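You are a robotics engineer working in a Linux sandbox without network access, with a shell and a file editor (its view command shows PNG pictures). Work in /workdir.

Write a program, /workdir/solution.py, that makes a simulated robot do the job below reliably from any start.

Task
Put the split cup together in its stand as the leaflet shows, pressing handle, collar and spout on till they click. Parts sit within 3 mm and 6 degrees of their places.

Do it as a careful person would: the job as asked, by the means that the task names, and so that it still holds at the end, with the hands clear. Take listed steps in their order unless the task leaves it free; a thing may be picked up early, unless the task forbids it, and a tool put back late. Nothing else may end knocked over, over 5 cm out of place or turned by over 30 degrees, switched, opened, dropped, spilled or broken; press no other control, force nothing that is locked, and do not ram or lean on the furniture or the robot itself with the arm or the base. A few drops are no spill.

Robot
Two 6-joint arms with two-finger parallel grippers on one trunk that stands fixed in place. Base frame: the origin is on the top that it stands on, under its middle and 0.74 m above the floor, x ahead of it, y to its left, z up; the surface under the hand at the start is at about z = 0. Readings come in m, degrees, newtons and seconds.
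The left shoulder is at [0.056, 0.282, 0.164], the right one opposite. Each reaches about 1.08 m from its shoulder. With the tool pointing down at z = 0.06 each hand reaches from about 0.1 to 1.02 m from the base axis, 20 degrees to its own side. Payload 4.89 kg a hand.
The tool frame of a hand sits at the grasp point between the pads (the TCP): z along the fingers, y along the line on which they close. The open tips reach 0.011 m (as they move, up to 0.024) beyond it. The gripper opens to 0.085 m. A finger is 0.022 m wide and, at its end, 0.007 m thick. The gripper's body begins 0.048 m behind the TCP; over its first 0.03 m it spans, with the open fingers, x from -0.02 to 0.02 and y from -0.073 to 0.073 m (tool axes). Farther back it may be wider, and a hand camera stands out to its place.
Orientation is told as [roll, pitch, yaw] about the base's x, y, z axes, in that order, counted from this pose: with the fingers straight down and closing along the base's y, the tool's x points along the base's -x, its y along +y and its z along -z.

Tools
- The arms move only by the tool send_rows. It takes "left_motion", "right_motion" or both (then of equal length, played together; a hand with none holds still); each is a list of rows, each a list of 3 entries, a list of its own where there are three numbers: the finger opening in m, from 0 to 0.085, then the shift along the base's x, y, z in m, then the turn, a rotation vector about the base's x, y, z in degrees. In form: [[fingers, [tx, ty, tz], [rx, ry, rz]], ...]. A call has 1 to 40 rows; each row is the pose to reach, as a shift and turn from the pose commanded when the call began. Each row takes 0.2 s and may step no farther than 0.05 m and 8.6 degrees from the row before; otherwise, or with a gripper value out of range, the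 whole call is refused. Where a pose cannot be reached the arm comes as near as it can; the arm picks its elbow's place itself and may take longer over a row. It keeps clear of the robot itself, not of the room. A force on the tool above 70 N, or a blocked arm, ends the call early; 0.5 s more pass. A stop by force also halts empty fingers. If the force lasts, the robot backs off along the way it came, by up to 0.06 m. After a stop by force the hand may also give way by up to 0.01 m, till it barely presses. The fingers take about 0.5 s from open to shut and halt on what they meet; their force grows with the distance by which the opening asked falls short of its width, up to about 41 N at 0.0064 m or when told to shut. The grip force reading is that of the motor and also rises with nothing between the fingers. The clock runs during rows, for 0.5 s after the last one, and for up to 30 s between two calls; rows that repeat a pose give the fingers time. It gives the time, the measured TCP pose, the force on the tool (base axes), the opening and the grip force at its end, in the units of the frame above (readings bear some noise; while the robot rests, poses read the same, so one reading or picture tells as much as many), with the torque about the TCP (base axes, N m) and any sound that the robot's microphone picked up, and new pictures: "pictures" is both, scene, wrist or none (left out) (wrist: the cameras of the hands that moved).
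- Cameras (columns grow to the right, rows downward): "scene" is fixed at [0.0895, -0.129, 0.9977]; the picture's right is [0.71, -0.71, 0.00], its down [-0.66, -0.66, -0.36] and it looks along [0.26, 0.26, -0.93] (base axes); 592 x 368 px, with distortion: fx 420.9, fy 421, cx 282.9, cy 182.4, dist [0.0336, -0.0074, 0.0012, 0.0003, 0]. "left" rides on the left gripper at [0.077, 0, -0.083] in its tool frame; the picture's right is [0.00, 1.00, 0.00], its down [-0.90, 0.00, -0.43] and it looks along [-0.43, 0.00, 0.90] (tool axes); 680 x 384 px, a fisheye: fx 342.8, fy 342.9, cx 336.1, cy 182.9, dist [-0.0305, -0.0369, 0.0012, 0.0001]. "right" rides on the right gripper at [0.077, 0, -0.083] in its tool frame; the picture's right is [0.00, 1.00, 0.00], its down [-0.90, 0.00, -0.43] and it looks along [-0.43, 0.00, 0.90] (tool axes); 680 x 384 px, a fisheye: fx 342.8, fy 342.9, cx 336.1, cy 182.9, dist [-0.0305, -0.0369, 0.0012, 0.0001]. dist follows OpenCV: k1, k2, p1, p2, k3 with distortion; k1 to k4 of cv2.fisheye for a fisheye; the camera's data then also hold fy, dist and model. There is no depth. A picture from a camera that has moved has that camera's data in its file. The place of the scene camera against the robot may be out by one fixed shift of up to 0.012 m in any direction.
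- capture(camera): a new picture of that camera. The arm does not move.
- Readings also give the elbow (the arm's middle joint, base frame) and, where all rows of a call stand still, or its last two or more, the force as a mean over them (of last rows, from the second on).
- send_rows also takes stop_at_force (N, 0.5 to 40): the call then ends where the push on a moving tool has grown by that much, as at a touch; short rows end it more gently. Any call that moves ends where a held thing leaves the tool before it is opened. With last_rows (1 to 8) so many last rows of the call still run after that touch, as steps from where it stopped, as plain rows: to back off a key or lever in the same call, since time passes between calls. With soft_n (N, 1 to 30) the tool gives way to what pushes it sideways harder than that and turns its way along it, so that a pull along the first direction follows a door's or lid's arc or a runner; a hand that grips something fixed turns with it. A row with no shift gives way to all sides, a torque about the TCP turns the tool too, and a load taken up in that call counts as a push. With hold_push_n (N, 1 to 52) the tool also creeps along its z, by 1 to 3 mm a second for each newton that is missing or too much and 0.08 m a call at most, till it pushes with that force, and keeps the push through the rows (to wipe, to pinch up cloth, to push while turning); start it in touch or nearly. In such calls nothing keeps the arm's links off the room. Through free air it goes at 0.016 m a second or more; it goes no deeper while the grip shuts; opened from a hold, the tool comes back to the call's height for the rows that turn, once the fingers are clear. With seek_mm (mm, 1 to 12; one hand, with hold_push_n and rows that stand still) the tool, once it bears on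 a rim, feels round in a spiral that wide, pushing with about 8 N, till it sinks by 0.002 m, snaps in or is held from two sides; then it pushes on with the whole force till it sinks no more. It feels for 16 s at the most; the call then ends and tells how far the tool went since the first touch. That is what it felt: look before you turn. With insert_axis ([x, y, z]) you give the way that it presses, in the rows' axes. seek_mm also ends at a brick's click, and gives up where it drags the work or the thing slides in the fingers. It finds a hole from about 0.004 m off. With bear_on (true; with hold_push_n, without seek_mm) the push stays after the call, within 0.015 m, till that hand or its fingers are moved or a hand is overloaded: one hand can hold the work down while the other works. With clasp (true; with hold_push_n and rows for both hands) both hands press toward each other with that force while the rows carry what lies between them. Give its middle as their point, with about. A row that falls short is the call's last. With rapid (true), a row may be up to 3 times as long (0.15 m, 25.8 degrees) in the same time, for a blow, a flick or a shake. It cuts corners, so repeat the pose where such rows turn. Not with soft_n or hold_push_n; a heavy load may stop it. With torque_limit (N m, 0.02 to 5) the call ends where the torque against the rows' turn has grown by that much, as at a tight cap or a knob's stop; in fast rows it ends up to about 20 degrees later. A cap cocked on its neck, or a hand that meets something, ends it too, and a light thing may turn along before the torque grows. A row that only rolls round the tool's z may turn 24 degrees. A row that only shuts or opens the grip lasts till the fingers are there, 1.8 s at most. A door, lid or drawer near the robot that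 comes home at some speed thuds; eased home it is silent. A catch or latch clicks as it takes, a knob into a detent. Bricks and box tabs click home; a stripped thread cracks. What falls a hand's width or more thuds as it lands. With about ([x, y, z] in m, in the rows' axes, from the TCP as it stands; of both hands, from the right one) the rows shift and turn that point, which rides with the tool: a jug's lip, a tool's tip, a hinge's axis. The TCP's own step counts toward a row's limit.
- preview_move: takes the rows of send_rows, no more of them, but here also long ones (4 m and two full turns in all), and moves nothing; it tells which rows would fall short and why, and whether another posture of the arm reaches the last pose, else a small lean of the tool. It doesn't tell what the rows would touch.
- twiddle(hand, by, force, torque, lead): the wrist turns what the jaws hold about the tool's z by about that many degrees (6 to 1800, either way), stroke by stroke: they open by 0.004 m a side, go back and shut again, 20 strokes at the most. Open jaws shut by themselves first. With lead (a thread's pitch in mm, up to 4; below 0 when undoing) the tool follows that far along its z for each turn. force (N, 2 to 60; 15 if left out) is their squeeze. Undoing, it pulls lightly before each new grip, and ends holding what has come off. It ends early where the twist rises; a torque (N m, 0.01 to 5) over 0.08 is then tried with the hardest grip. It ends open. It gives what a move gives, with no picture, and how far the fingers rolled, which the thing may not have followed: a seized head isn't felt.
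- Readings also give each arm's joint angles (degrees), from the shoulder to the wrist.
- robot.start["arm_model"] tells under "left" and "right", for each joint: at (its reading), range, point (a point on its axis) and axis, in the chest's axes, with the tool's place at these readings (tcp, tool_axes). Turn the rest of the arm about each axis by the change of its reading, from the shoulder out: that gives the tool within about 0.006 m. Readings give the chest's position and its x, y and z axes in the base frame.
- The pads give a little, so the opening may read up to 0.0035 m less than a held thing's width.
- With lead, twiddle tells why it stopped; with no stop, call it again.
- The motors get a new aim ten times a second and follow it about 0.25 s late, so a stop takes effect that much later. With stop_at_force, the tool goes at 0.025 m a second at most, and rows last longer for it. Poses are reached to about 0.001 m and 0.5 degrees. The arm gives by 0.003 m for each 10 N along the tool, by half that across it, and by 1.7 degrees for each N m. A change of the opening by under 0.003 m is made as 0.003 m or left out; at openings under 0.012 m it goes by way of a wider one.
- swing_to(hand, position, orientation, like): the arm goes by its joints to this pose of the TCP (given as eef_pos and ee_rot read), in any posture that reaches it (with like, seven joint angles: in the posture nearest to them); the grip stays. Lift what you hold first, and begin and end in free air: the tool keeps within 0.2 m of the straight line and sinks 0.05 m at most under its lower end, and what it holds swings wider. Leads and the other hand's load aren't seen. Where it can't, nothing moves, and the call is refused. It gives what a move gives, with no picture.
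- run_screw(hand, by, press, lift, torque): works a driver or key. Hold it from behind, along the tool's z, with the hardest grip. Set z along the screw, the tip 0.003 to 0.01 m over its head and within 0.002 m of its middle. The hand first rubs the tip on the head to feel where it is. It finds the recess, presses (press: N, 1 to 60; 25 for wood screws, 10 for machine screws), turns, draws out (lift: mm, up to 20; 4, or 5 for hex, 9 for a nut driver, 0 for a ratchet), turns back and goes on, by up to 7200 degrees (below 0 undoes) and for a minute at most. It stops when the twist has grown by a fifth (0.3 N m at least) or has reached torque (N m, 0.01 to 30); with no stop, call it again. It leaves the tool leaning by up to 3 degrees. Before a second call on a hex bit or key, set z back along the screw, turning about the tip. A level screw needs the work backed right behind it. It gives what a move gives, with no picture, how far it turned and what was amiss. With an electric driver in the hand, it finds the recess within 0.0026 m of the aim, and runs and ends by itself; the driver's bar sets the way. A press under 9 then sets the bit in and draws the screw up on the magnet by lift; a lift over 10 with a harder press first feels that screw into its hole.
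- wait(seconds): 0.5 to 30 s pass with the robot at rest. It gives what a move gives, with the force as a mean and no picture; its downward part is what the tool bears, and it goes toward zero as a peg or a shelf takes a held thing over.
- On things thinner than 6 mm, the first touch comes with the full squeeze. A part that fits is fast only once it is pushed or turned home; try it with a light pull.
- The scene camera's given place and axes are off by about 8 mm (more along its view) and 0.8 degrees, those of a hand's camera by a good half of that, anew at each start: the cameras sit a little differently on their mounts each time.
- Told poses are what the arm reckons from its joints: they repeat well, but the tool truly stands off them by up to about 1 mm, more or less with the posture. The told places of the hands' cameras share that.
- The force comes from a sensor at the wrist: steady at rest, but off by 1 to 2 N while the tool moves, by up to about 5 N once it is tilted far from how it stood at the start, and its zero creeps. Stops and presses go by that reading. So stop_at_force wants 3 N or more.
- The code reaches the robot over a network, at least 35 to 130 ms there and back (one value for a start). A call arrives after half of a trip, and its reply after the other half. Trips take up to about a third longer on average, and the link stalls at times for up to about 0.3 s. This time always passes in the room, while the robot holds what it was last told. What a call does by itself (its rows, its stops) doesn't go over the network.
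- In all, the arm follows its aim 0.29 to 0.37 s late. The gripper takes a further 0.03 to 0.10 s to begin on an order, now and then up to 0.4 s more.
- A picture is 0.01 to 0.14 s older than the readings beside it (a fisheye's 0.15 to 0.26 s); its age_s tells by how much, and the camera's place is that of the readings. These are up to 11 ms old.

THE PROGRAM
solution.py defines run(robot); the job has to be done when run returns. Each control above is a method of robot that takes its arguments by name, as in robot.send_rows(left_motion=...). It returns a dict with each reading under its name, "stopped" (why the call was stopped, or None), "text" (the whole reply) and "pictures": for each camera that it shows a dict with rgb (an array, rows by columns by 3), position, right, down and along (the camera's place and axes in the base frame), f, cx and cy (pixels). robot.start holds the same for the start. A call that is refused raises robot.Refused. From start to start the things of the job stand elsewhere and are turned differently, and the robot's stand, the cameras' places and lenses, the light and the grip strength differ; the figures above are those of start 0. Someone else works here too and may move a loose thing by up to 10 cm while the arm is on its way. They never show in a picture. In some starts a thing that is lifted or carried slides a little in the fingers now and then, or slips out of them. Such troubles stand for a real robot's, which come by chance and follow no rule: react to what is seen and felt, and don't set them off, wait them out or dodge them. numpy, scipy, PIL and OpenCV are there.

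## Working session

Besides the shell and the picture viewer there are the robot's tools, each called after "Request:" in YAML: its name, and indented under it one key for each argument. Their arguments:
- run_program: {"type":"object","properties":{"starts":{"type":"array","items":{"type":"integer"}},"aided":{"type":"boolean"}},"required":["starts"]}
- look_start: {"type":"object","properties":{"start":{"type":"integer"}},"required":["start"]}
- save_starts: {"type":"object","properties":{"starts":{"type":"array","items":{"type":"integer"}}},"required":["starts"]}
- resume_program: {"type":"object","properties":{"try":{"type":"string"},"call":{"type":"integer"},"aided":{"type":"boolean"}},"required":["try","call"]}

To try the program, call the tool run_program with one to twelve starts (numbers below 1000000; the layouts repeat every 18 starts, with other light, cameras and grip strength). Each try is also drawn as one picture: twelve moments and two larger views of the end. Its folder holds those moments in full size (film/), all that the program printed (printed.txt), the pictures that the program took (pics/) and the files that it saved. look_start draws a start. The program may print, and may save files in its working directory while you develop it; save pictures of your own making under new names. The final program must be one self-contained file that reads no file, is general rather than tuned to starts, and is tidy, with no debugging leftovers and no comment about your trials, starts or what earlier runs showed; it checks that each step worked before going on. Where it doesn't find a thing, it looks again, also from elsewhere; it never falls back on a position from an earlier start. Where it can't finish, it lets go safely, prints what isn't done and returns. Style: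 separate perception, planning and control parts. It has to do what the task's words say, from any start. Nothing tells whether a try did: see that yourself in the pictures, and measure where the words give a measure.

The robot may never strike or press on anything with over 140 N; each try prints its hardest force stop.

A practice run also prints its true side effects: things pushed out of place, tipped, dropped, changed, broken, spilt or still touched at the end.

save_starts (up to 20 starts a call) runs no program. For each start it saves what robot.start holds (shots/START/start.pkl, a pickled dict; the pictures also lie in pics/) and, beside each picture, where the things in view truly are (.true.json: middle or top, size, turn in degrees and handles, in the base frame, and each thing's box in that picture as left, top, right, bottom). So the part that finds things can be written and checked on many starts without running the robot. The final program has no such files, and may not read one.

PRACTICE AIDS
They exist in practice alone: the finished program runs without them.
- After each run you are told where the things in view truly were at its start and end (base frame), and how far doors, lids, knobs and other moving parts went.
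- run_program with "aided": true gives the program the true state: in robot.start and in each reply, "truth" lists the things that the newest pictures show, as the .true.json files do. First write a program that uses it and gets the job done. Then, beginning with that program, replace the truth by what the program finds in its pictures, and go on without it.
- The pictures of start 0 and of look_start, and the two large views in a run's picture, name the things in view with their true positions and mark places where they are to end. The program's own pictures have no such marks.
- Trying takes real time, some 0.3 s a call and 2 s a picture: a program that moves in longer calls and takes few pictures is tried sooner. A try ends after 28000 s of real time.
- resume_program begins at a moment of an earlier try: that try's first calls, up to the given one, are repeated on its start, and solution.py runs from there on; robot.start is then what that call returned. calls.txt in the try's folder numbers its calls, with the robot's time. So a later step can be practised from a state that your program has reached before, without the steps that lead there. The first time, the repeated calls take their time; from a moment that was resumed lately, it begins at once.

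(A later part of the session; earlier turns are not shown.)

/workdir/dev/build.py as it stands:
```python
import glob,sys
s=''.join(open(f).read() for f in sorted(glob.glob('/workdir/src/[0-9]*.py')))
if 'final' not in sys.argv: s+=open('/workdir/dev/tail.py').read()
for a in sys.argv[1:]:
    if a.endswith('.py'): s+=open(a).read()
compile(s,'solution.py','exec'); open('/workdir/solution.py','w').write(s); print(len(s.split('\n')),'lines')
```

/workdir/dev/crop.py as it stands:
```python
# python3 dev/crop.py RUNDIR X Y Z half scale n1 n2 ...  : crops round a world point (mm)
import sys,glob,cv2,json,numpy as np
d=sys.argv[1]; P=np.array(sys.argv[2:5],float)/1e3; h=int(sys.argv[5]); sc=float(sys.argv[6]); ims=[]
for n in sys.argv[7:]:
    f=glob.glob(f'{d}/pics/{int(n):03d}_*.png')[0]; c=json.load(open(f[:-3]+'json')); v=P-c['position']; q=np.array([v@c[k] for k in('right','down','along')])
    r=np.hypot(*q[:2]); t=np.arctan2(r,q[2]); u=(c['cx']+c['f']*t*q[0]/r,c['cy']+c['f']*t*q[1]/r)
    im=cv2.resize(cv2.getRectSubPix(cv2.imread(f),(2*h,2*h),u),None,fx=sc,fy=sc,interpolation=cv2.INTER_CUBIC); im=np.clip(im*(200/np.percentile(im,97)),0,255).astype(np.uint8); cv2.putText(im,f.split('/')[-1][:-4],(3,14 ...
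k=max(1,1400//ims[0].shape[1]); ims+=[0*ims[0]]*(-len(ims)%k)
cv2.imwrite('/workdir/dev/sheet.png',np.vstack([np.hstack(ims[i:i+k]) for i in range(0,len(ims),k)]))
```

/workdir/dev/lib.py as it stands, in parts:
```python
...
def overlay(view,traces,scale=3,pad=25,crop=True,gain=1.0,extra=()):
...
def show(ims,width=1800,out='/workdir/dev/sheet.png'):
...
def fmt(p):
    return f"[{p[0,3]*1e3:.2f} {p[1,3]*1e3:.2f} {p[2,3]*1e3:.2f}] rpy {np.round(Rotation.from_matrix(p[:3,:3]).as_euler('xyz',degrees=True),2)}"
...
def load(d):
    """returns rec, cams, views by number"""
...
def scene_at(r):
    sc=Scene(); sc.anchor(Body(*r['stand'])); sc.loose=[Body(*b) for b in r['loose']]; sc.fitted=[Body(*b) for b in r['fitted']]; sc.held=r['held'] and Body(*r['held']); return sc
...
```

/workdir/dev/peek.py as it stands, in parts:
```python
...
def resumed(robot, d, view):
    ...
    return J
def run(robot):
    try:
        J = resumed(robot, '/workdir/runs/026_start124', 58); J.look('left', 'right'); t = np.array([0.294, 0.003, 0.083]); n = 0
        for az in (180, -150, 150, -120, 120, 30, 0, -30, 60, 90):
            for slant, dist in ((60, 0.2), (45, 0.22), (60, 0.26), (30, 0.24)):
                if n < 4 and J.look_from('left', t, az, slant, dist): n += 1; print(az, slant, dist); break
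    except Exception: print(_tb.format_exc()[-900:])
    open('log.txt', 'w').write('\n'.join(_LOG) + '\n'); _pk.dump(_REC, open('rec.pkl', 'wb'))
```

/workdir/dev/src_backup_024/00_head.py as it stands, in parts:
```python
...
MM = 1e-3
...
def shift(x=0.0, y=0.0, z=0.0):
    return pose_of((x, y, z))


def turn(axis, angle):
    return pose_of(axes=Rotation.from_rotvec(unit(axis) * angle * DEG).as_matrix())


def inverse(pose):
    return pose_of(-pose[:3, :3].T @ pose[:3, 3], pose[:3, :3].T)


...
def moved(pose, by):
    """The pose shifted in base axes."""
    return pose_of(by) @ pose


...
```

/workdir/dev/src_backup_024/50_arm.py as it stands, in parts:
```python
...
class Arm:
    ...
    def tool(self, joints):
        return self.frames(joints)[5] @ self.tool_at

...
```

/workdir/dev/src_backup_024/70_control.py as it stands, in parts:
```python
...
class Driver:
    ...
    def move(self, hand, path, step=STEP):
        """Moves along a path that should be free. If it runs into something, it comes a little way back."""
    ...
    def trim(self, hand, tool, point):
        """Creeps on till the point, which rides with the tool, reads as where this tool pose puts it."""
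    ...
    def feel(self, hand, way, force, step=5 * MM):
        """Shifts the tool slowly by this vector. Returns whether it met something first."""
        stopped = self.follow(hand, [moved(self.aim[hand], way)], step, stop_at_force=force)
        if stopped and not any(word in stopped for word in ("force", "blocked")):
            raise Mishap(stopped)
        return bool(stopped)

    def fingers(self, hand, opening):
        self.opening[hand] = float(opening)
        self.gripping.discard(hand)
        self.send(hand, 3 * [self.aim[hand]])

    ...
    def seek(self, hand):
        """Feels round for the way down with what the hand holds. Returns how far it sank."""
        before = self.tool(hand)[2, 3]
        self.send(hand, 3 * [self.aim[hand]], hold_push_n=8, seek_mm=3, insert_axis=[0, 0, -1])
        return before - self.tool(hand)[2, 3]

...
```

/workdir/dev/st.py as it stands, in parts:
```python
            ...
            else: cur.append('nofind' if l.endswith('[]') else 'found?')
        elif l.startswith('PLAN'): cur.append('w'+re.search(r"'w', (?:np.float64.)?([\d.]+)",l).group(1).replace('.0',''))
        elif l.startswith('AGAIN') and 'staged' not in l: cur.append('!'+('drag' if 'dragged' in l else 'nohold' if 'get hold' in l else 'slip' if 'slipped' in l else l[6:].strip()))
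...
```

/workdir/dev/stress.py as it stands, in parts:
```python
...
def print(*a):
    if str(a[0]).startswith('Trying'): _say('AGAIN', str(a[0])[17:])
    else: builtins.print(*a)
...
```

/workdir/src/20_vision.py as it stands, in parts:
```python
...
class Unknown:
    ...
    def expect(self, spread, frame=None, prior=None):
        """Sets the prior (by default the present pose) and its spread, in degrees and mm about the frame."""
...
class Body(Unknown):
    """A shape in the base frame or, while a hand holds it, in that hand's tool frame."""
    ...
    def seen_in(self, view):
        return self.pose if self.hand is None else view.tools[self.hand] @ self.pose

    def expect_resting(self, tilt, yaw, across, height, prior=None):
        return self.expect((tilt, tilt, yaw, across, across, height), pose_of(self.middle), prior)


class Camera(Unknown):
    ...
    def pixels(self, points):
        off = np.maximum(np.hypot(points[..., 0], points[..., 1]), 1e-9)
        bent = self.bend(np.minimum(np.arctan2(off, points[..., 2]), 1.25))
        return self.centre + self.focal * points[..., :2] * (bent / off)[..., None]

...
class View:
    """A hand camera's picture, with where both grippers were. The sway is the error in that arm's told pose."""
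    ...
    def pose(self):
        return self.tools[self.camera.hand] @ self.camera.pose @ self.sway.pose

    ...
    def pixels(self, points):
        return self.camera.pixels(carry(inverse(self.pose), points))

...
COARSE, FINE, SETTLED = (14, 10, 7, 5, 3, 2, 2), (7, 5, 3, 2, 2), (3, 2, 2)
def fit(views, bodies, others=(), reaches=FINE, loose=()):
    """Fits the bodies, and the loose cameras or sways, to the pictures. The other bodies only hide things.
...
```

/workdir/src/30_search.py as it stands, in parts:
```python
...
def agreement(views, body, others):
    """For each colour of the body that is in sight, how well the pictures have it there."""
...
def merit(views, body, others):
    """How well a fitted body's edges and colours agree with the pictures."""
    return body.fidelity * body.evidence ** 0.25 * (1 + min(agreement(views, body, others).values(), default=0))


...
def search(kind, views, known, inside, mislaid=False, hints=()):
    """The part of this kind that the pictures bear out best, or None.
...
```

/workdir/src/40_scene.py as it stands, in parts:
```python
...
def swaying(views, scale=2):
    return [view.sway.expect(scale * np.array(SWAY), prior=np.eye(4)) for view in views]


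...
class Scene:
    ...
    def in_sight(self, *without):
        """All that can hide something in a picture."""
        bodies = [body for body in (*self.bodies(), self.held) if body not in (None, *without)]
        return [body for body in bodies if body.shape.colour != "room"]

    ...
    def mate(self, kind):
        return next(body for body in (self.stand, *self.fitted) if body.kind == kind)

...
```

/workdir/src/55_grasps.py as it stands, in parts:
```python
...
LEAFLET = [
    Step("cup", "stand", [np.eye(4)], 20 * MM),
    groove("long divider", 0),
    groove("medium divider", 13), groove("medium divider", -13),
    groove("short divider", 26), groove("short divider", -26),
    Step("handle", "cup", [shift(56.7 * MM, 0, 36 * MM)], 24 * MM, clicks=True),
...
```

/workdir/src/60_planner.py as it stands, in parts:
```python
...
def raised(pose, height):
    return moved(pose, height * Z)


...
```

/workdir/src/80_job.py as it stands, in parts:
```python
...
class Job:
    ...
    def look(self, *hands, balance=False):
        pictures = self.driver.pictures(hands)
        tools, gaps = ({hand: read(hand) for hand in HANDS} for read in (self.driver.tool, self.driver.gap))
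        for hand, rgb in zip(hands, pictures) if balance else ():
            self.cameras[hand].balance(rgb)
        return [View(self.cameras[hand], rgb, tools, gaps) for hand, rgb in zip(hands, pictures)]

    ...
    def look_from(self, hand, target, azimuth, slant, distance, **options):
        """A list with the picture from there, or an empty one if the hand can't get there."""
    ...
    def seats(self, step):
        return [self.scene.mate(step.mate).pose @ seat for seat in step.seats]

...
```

```bash
cd /workdir && cat > dev/m.py <<'EOF'
exec(open('/workdir/dev/lib.py').read())
np.set_printoptions(precision=2,linewidth=200)
rec,cams,_=load('runs/026_start124'); r=[r for k,r in rec if k=='gauge_held' and r['args'][0][0][1]==58][0]
V=[View(cams[q['hand']],cv2.imdecode(q['jpg'],1),q['tools'],q['gaps']) for k,q in pickle.load(open('runs/027_start124/rec.pkl','rb')) if k=='view']
sc=scene_at(r); cup=sc.mate('cup'); cup.expect_resting(0.3,3,2,0.5); held=sc.held.expect((3,4,3,3,2,3),shift(z=15*MM)); print('held before',fmt(held.pose))
B=[held,cup,sc.stand]; tr=fit(V,B,sc.in_sight(*B),COARSE,swaying(V))
print('cup',fmt(cup.pose),cup.support,'held',fmt(held.pose),held.support); seat=cup.pose@LEAFLET[6].seats[0]; print('stem rel. seat',fmt(inverse(seat)@held.seen_in(V[0])))
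ims=[]
for v in V[1:]:
    c=v.pixels(np.array([.294,.003,.085])); h=int(343*.024/np.linalg.norm(v.eye-[.294,.003,.085])); s=340/(2*h)
    for t in ([],tr):
        im=overlay(v,t,s,crop=False,gain=1.8); a=np.maximum(((c+.5)*s-170).astype(int),0); ims.append(im[a[1]:a[1]+340,a[0]:a[0]+340])
show(ims,1400)
EOF
OMP_NUM_THREADS=1 python3 dev/m.py
```

```text
held before [-8.32 44.44 15.60] rpy [134.53   0.64 -89.77]
cup [293.90 60.16 23.35] rpy [ -0.23   0.04 -91.17] 0.5114503816793893 held [-8.60 44.32 15.18] rpy [134.2    0.34 -89.94] 0.8546637744034707
stem rel. seat [-0.93 1.45 23.17] rpy [-0.07  0.25  2.19]
```

View /workdir/dev/sheet.png

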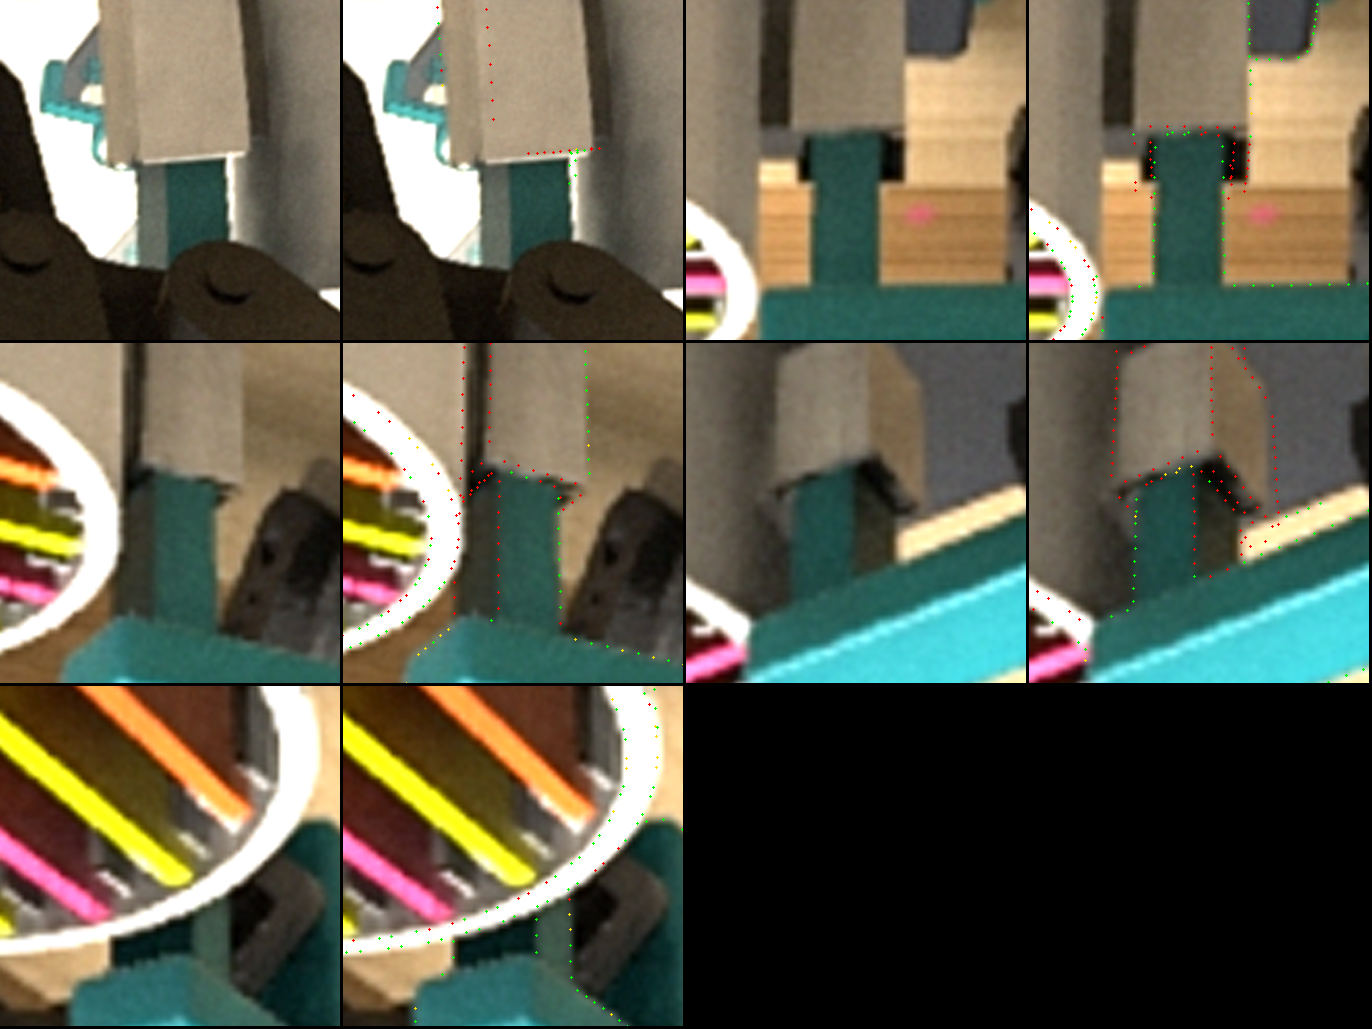

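```bash
cd /workdir && python3 - <<'EOF'
import glob,re
for f in sorted(glob.glob('runs/01[4-9]*/log.txt')+glob.glob('runs/02[0-4]*/log.txt')):
    L=open(f).read().split('\n'); S=[]; lean='?'; out=[]; g=''
    for l in L:
        if l.startswith('SEAT'): m=re.search(r'lean (\d+)',l); lean=m and m.group(1)
        if 'seek_mm' in l:
            m=re.search(r'touch: \[(.*?)\]',l); S.append(('OK' if 'sank' in l else 'to')+str([round(float(x)*1e3,1) for x in m.group(1).split(',')]).replace(' ','') if m else '?')
        if l.startswith('LOWER'):
            w=l.split()
            if w[1]=='handle' or S: out.append(f'{w[1][:3]} L{lean} {w[-3][0]}{w[-1]} '+' '.join(S))
            S=[]
    if out: print(f[5:8],f.split('start')[1][:-8],'|'.join(out))
EOF
grep -h "heard: snap" runs/01[89]*/log.txt runs/02[0-4]*/log.txt | grep -o "hold_push_n': [0-9]*\|stop_at_force': [0-9]*" | sort | uniq -c
```

```text
014 38 han L0 F21.0 |han L0 T1.6 
014 39 han L0 F21.7 |han L0 T1.5 
014 43 han L0 F21.3 |han L0 F21.6 |han L0 F21.4 |han L0 F22.0 |han L0 F21.4 |han L0 F22.0 |han L0 F21.6 |han L0 F22.0 |han L0 F20.7 |han L1 F21.1 |han L1 F20.3 |han L1 F21.4 |han L1 F21.6 |han L1 F21.2 |han L1 F22.3 |han L1 F20.8 |han L1 F22.5 |han L1 T0.5 
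014 45 han L0 T0.8 
014 46 han L30 F20.8 |han L30 T1.6 
014 48 han L45 T1.7 
018 37 cup L0 T1.7 OK[-3.1,1.6,0.0]|han L0 T1.2 |spo L0 T0.5 OK[-0.6,0.6,-21.4]
018 40 han L45 T0.8 to[-0.3,0.8,-0.8]
018 41 han L45 T10.8 OK[1.1,-2.3,-8.5]
019 42 han L0 T0.9 
019 44 han L45 T1.2 
019 47 han L45 T7.3 OK[0.5,-0.8,-8.1]
019 50 han L45 T0.3 to[-1.0,-1.8,-0.7]
019 51 han L0 T0.5 to[2.2,-3.9,-1.5]|spo L0 T0.7 OK[0.2,0.3,-20.3]
019 52 han L15 T2.3 to[-1.3,-1.3,-0.7]|spo L0 T-0.5 to[2.5,5.5,-1.3]
019 53 han L45 T1.5 OK[-0.1,-1.1,-21.6]|lid L0 T-0.4 to[0.2,-0.2,-3.9]
020 55 han L0 T1.3 
020 56 cup L0 F6.2 OK[-3.0,-1.8,0.1]|han L45 T1.4 |spo L0 T0.3 OK[0.0,0.0,-20.3]
020 57 han L45 T1.5 
021 58 cup L15 T1.0 OK[-0.5,0.0,-10.9]|han L0 T0.9 
021 59 han L45 T8.1 
021 60 han L45 T1.4 
023 113 han L45 T1.9 
024 61 han L60 T0.9 to[-2.0,-0.7,-1.8]
024 63 han L45 T1.3 |spo L0 T-0.0 to[-1.6,0.9,-0.5]
     31 hold_push_n': 20
     24 hold_push_n': 35
      2 hold_push_n': 50
```

```bash
cd /workdir && python3 - <<'EOF'
s=open('dev/peek.py').read(); s=s[:s.index('def run(robot):')]; open('dev/peek.py','w').write(s)
open('dev/p1.py','w').write('''
def tell(J, tag):
    J.look('left'); D = J.driver
    print(tag, (D.tool('right')[:3, 3] * 1e3).round(1), D.reading['right_ft_force'], [(t['name'][-6:], t['centre'], t['yaw'], t['tilt']) for t in _SPY.truth if t['name'] in ('split cup', 'cup handle')])
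def run(robot):
    try:
        J = resumed(robot, '/workdir/runs/026_start124', 58); t = np.array([0.294, 0.003, 0.083]); J.look_from('left', t, 180, 60, 0.2); tell(J, 'touch')
        for k in range(3):
            J.driver.seek('right'); tell(J, 'seek')
        J.driver.fingers('right', 0.024); tell(J, 'open')
    except Exception: print(_tb.format_exc()[-900:])
    open('log.txt', 'w').write('\\n'.join(_LOG) + '\\n')
''')
EOF
python3 dev/build.py dev/peek.py dev/p1.py
```

```text
2307 lines
```

Request:
resume_program:
  try: "026_start124"
  call: 227
  aided: true

```text
start 124: the program ran to its end; ended at 525 s after 17 calls; force stops 0; side effects: split handle is still touched; picture: runs/028_start124/film.png
truly, at the start (base frame, m): split cup middle [0.192, 0.229, 0.049], turned -51.0 degrees; long divider middle [0.234, -0.14, 0.047], turned -90.0 degrees; medium divider middle [0.324, -0.14, 0.047], turned -90.0 degrees; medium divider middle [0.414, -0.14, 0.047], turned -90.0 degrees; short divider middle [0.279, -0.27, 0.047], turned -90.0 degrees; short divider middle [0.369, -0.27, 0.047], turned -90.0 degrees; dust lid middle [0.433, 0.06, 0.026], turned -90.0 degrees; cup handle middle [0.255, 0.376, 0.018], turned -22.0 degrees; cup collar middle [0.39, 0.236, 0.017], turned -48.0 degrees; cup spout middle [0.398, 0.37, 0.076], turned -90.0 degrees; split cup leaflet middle [0.6, 0.058, 0.133], turned -90.0 degrees; split cup board middle [0.323, 0.06, 0.033], turned -90.0 degrees; cup stand middle [0.293, 0.06, 0.026], turned -90.0 degrees
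truly, at the end (base frame, m): split cup middle [0.29, 0.058, 0.073], turned 101.0 degrees; long divider middle [0.291, 0.057, 0.075], turned -79.0 degrees; medium divider middle [0.278, 0.055, 0.075], turned -79.0 degrees; medium divider middle [0.304, 0.06, 0.074], turned -79.0 degrees; short divider middle [0.266, 0.052, 0.076], turned -79.0 degrees; short divider middle [0.316, 0.062, 0.073], turned -79.0 degrees; dust lid middle [0.433, 0.06, 0.026], turned -90.0 degrees; cup handle middle [0.3, -0.032, 0.069], turned -105.0 degrees; cup collar middle [0.39, 0.236, 0.017], turned -49.0 degrees; cup spout middle [0.398, 0.37, 0.076], turned -90.0 degrees; cup stand middle [0.293, 0.06, 0.026], turned -90.0 degrees; split cup board middle [0.323, 0.06, 0.033], turned -90.0 degrees; split cup leaflet middle [0.6, 0.058, 0.133], turned -90.0 degrees
touch [278.5 -40.4  86.6] [0.9, -0.2, 2.6] [('it cup', [0.294, 0.06, 0.063], 91.0, 0), ('handle', [0.295, -0.016, 0.088], -89.0, 0)]
seek [279.  -41.5  84.4] [0.2, -0.9, 8.8] [('it cup', [0.293, 0.059, 0.064], 91.0, 2), ('handle', [0.295, -0.017, 0.087], -88.0, 2)]
seek [279.6 -43.6  84.5] [1.6, -1.9, 8.4] [('it cup', [0.293, 0.058, 0.065], 93.0, 3), ('handle', [0.296, -0.02, 0.087], -90.0, 2)]
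seek [277.7 -51.9  67.5] [0.1, 0.0, 1.5] [('it cup', [0.288, 0.051, 0.077], 101.0, 25), ('handle', [0.296, -0.03, 0.074], -94.0, 10)]
open [277.7 -52.   67.6] [0.4, -0.3, 1.4] [('it cup', [0.29, 0.058, 0.073], 101.0, 17), ('handle', [0.3, -0.032, 0.069], -105.0, 28)]
```

```bash
cd /workdir && python3 dev/crop.py runs/028_start124 293 30 65 95 1.8 $(ls runs/028_start124/pics/*.png | sed 's/.*\///; s/_.*//' | tail -5 | sed 's/^0*//' | tr '\n' ' ')
```

```text
(no output)
```

View /workdir/dev/sheet.png

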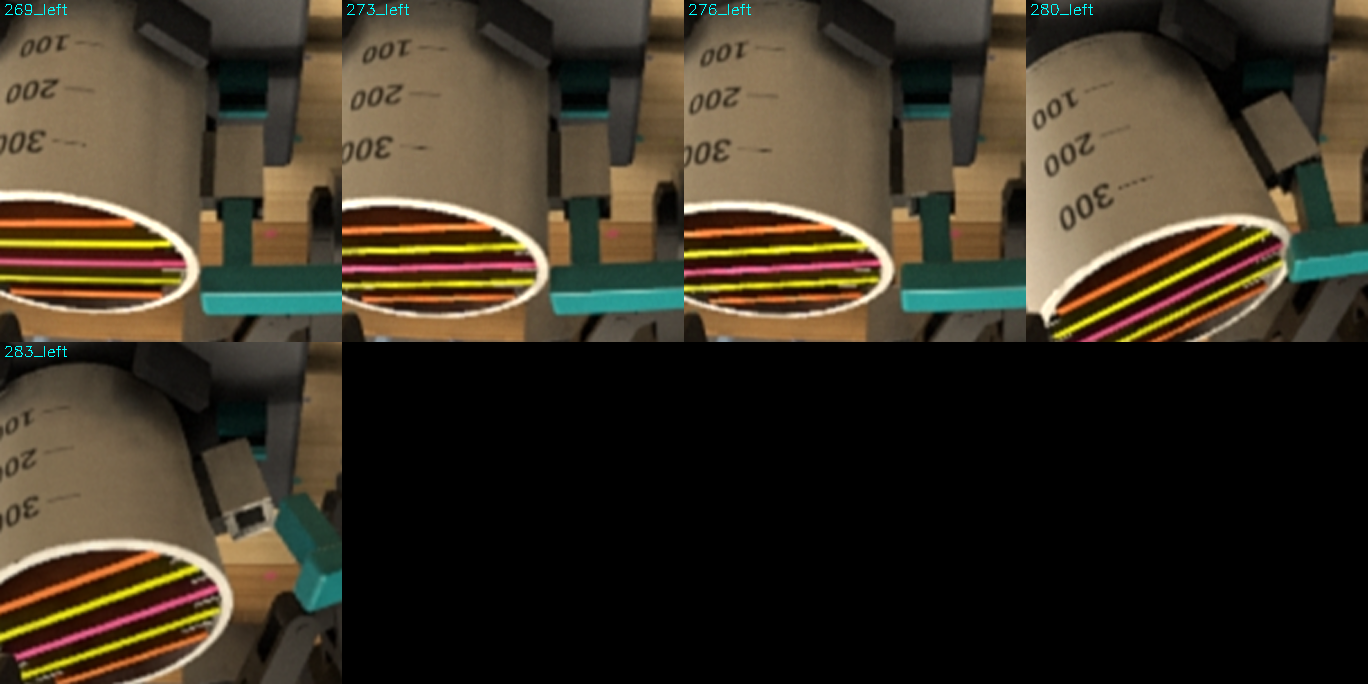

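```bash
cd /workdir
cat > dev/p2.py <<'EOF'

def run(robot):
    try:
        J = resumed(robot, '/workdir/runs/026_start124', 58); D = J.driver; h = 'right'; base = raised(D.tool(h), 3 * MM); out = {}
        D.move(h, [base], 3 * MM); G = [0, 0.5, -0.5, 1, -1, 1.5, -1.5]
        for dx, dy in sorted(itertools.product(G, G), key=lambda g: np.hypot(*g)):
            D.trim(h, moved(base, np.array([dx, dy, 0]) * MM), np.zeros(3))
            met = D.feel(h, -7 * MM * Z, 3, 1 * MM); p = D.tool(h); out[dx, dy] = '%4.1f%s' % ((base - p)[2, 3] / MM, ' ' if met else '*')
            D.move(h, [raised(D.aim[h], (base - p)[2, 3])], 3 * MM)
        for dy in sorted(G): print('dy %4.1f' % dy, ' '.join(out[dx, dy] for dx in sorted(G)))
        J.look('left'); print([(t['name'][-6:], t['centre'], t['yaw'], t['tilt']) for t in _SPY.truth if t['name'] in ('split cup', 'cup handle')])
    except Exception: print(_tb.format_exc()[-900:])
    open('log.txt', 'w').write('\n'.join(_LOG) + '\n')
EOF
python3 dev/build.py dev/peek.py dev/p2.py
```

```text
2308 lines
```

Request:
resume_program:
  try: "026_start124"
  call: 227
  aided: true

```text
start 124: the program ran to its end; ended at 921 s after 317 calls; force stops 0; side effects: split handle is still touched; picture: runs/029_start124/film.png
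truly, at the start (base frame, m): split cup middle [0.192, 0.229, 0.049], turned -51.0 degrees; long divider middle [0.234, -0.14, 0.047], turned -90.0 degrees; medium divider middle [0.324, -0.14, 0.047], turned -90.0 degrees; medium divider middle [0.414, -0.14, 0.047], turned -90.0 degrees; short divider middle [0.279, -0.27, 0.047], turned -90.0 degrees; short divider middle [0.369, -0.27, 0.047], turned -90.0 degrees; dust lid middle [0.433, 0.06, 0.026], turned -90.0 degrees; cup handle middle [0.255, 0.376, 0.018], turned -22.0 degrees; cup collar middle [0.39, 0.236, 0.017], turned -48.0 degrees; cup spout middle [0.398, 0.37, 0.076], turned -90.0 degrees; split cup leaflet middle [0.6, 0.058, 0.133], turned -90.0 degrees; split cup board middle [0.323, 0.06, 0.033], turned -90.0 degrees; cup stand middle [0.293, 0.06, 0.026], turned -90.0 degrees
truly, at the end (base frame, m): split cup middle [0.293, 0.06, 0.063], turned 90.0 degrees; long divider middle [0.293, 0.059, 0.065], turned -90.0 degrees; medium divider middle [0.28, 0.059, 0.065], turned -90.0 degrees; medium divider middle [0.307, 0.06, 0.065], turned -90.0 degrees; short divider middle [0.268, 0.059, 0.065], turned -90.0 degrees; short divider middle [0.319, 0.06, 0.065], turned -90.0 degrees; dust lid middle [0.433, 0.06, 0.026], turned -90.0 degrees; cup handle middle [0.294, -0.018, 0.092], turned -88.0 degrees; cup collar middle [0.39, 0.236, 0.017], turned -48.0 degrees; cup spout middle [0.398, 0.37, 0.076], turned -90.0 degrees; cup stand middle [0.293, 0.06, 0.026], turned -90.0 degrees; split cup board middle [0.323, 0.06, 0.033], turned -90.0 degrees; split cup leaflet middle [0.6, 0.058, 0.133], turned -90.0 degrees
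dy -1.5  2.7   3.1   3.2   2.5   2.8   2.8   2.4 
dy -1.0  3.3   2.4   2.6   3.2   2.8   3.3   2.2 
dy -0.5  2.3   2.2   2.1   2.7   3.1   3.1   2.6 
dy  0.0  1.9   2.4   3.2   3.3   3.0   2.4   2.4 
dy  0.5  2.3   2.4   2.2   2.9   2.6   3.0   2.5 
dy  1.0  2.4   2.5   2.5   3.4   3.0   3.3   2.7 
dy  1.5  2.3   2.4   2.4   3.1   2.9   2.3   2.5 
[('it cup', [0.293, 0.06, 0.063], 90.0, 0), ('handle', [0.294, -0.018, 0.092], -88.0, 1)]
```

```bash
cd /workdir
grep -v '^  #' runs/026_start124/log.txt | grep "cup \[" | head -6 | sed 's/np.float64//g' | cut -c1-230; cat > dev/m.py <<'EOF'
exec(open('/workdir/dev/lib.py').read())
np.set_printoptions(precision=2,linewidth=200)
rec,cams,V=load('runs/026_start124'); ims=[]
r=[r for k,r in rec if k=='track'][0]; sc=scene_at(r); part=[b for b in sc.loose if b.kind=='cup'][0]; others=sc.in_sight(part)
views=[V[i] for i in range(9)]
for name,pose in (('found',part.pose),('flipped',part.pose@turn(Z,180))):
    t=Body('cup',pose).expect_resting(2,3,3,2); fit(views,[t],others,FINE); print(name,fmt(t.pose),'sup %.2f fid %.3f ev %d'%(t.support,t.fidelity,t.evidence),agreement(views,t,others),'merit %.2f'%merit(views,t,others))
    print('   ',[{k:round(float(x),2) for k,x in agreement([v],t,others).items()} for v in views])
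for v in views+[V[9],V[10]]:
    c=v.pixels(part.middle if v.n<9 else sc.stand.middle+.05*Z)
    if 20<c[0]<660 and 10<c[1]<380:
        im=cv2.getRectSubPix(np.clip(v.rgb[:,:,::-1]*1.3,0,255).astype(np.uint8),(170,170) if v.n<8 else (300,300),tuple(c)); im=cv2.resize(im,(300,300)); cv2.putText(im,v.name,(3,14),0,.5,(255,255,0),1); ims.append(im)
show(ims,1300)
EOF
OMP_NUM_THREADS=1 python3 dev/m.py
```

```text
FIND v[0, 1, 2, 3, 4, 5, 6, 7] 11.1s cup ['cup [191.9 229.8 9.4] rpy [  0.   -0.1 126.8] sup 0.68 ev 1340 vs truth [-0.1  0.8  0.4] tilt 0']
TRACK v8 True cup [191.5 229.6 9.0] rpy [  0.3  -0.1 127. ] sup 0.63 ev 618 vs truth [-0.3  0.7 -0. ] tilt 0
HELD v[9, 10] True cup [-0.4 -40.6 83.6] rpy [179.5  -0.5   0.8] sup 0.50 ev 325 vs truth [ 0.2 -0.3  1.1] tilt 0 at [292.8 60.1 59.1] rpy [ -0.6   0.4 -91. ] mate [293.0 59.8 23.2] rpy [ -0.1   0.  -90.1] 0.87 4.5s
HELD v[11, 12] True cup [-0.5 -41.1 83.9] rpy [179.8  -0.4   1.2] sup 0.53 ev 345 vs truth [-0.1 -0.9  0.7] tilt 1 at [294.0 60.2 48.7] rpy [  0.2   0.1 -90.4] mate [293.0 59.8 23.2] rpy [ -0.1   0.  -90.1] 0.85 0.5s
PLACED v[13, 14] True cup [293.0 60.6 23.2] rpy [ -0.    0.7 -89.4] sup 0.56 ev 367 vs truth [0.  0.2 0.2] tilt 0
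found [191.77 229.42 8.52] rpy [  0.08   0.1  126.94] sup 0.66 fid 0.534 ev 1508 {np.str_('white'): np.float64(0.5821653540227814)} merit 5.27
    [{np.str_('white'): 0.79}, {np.str_('white'): 0.63}, {np.str_('white'): 0.75}, {np.str_('white'): 0.44}, {np.str_('white'): 0.74}, {np.str_('white'): 0.47}, {np.str_('white'): 0.09}, {np.str_('white'): 0.29}, {np.str_('white'): 0.76}]
flipped [191.78 229.45 8.52] rpy [ -0.07  -0.09 -51.41] sup 0.67 fid 0.543 ev 1644 {np.str_('white'): np.float64(0.6082875984230353), np.str_('teal'): np.float32(0.48961738)} merit 5.15
    [{np.str_('white'): 0.82}, {np.str_('teal'): 0.39, np.str_('white'): 0.65}, {np.str_('white'): 0.74}, {np.str_('white'): 0.55}, {np.str_('white'): 0.65}, {np.str_('teal'): 0.47, np.str_('white'): 0.49}, {np.str_('white'): 0.09}, {np.str_('teal'): 0.66, np.str_('white'): 0.33}, {np.str_('white'): 0.68}]
```

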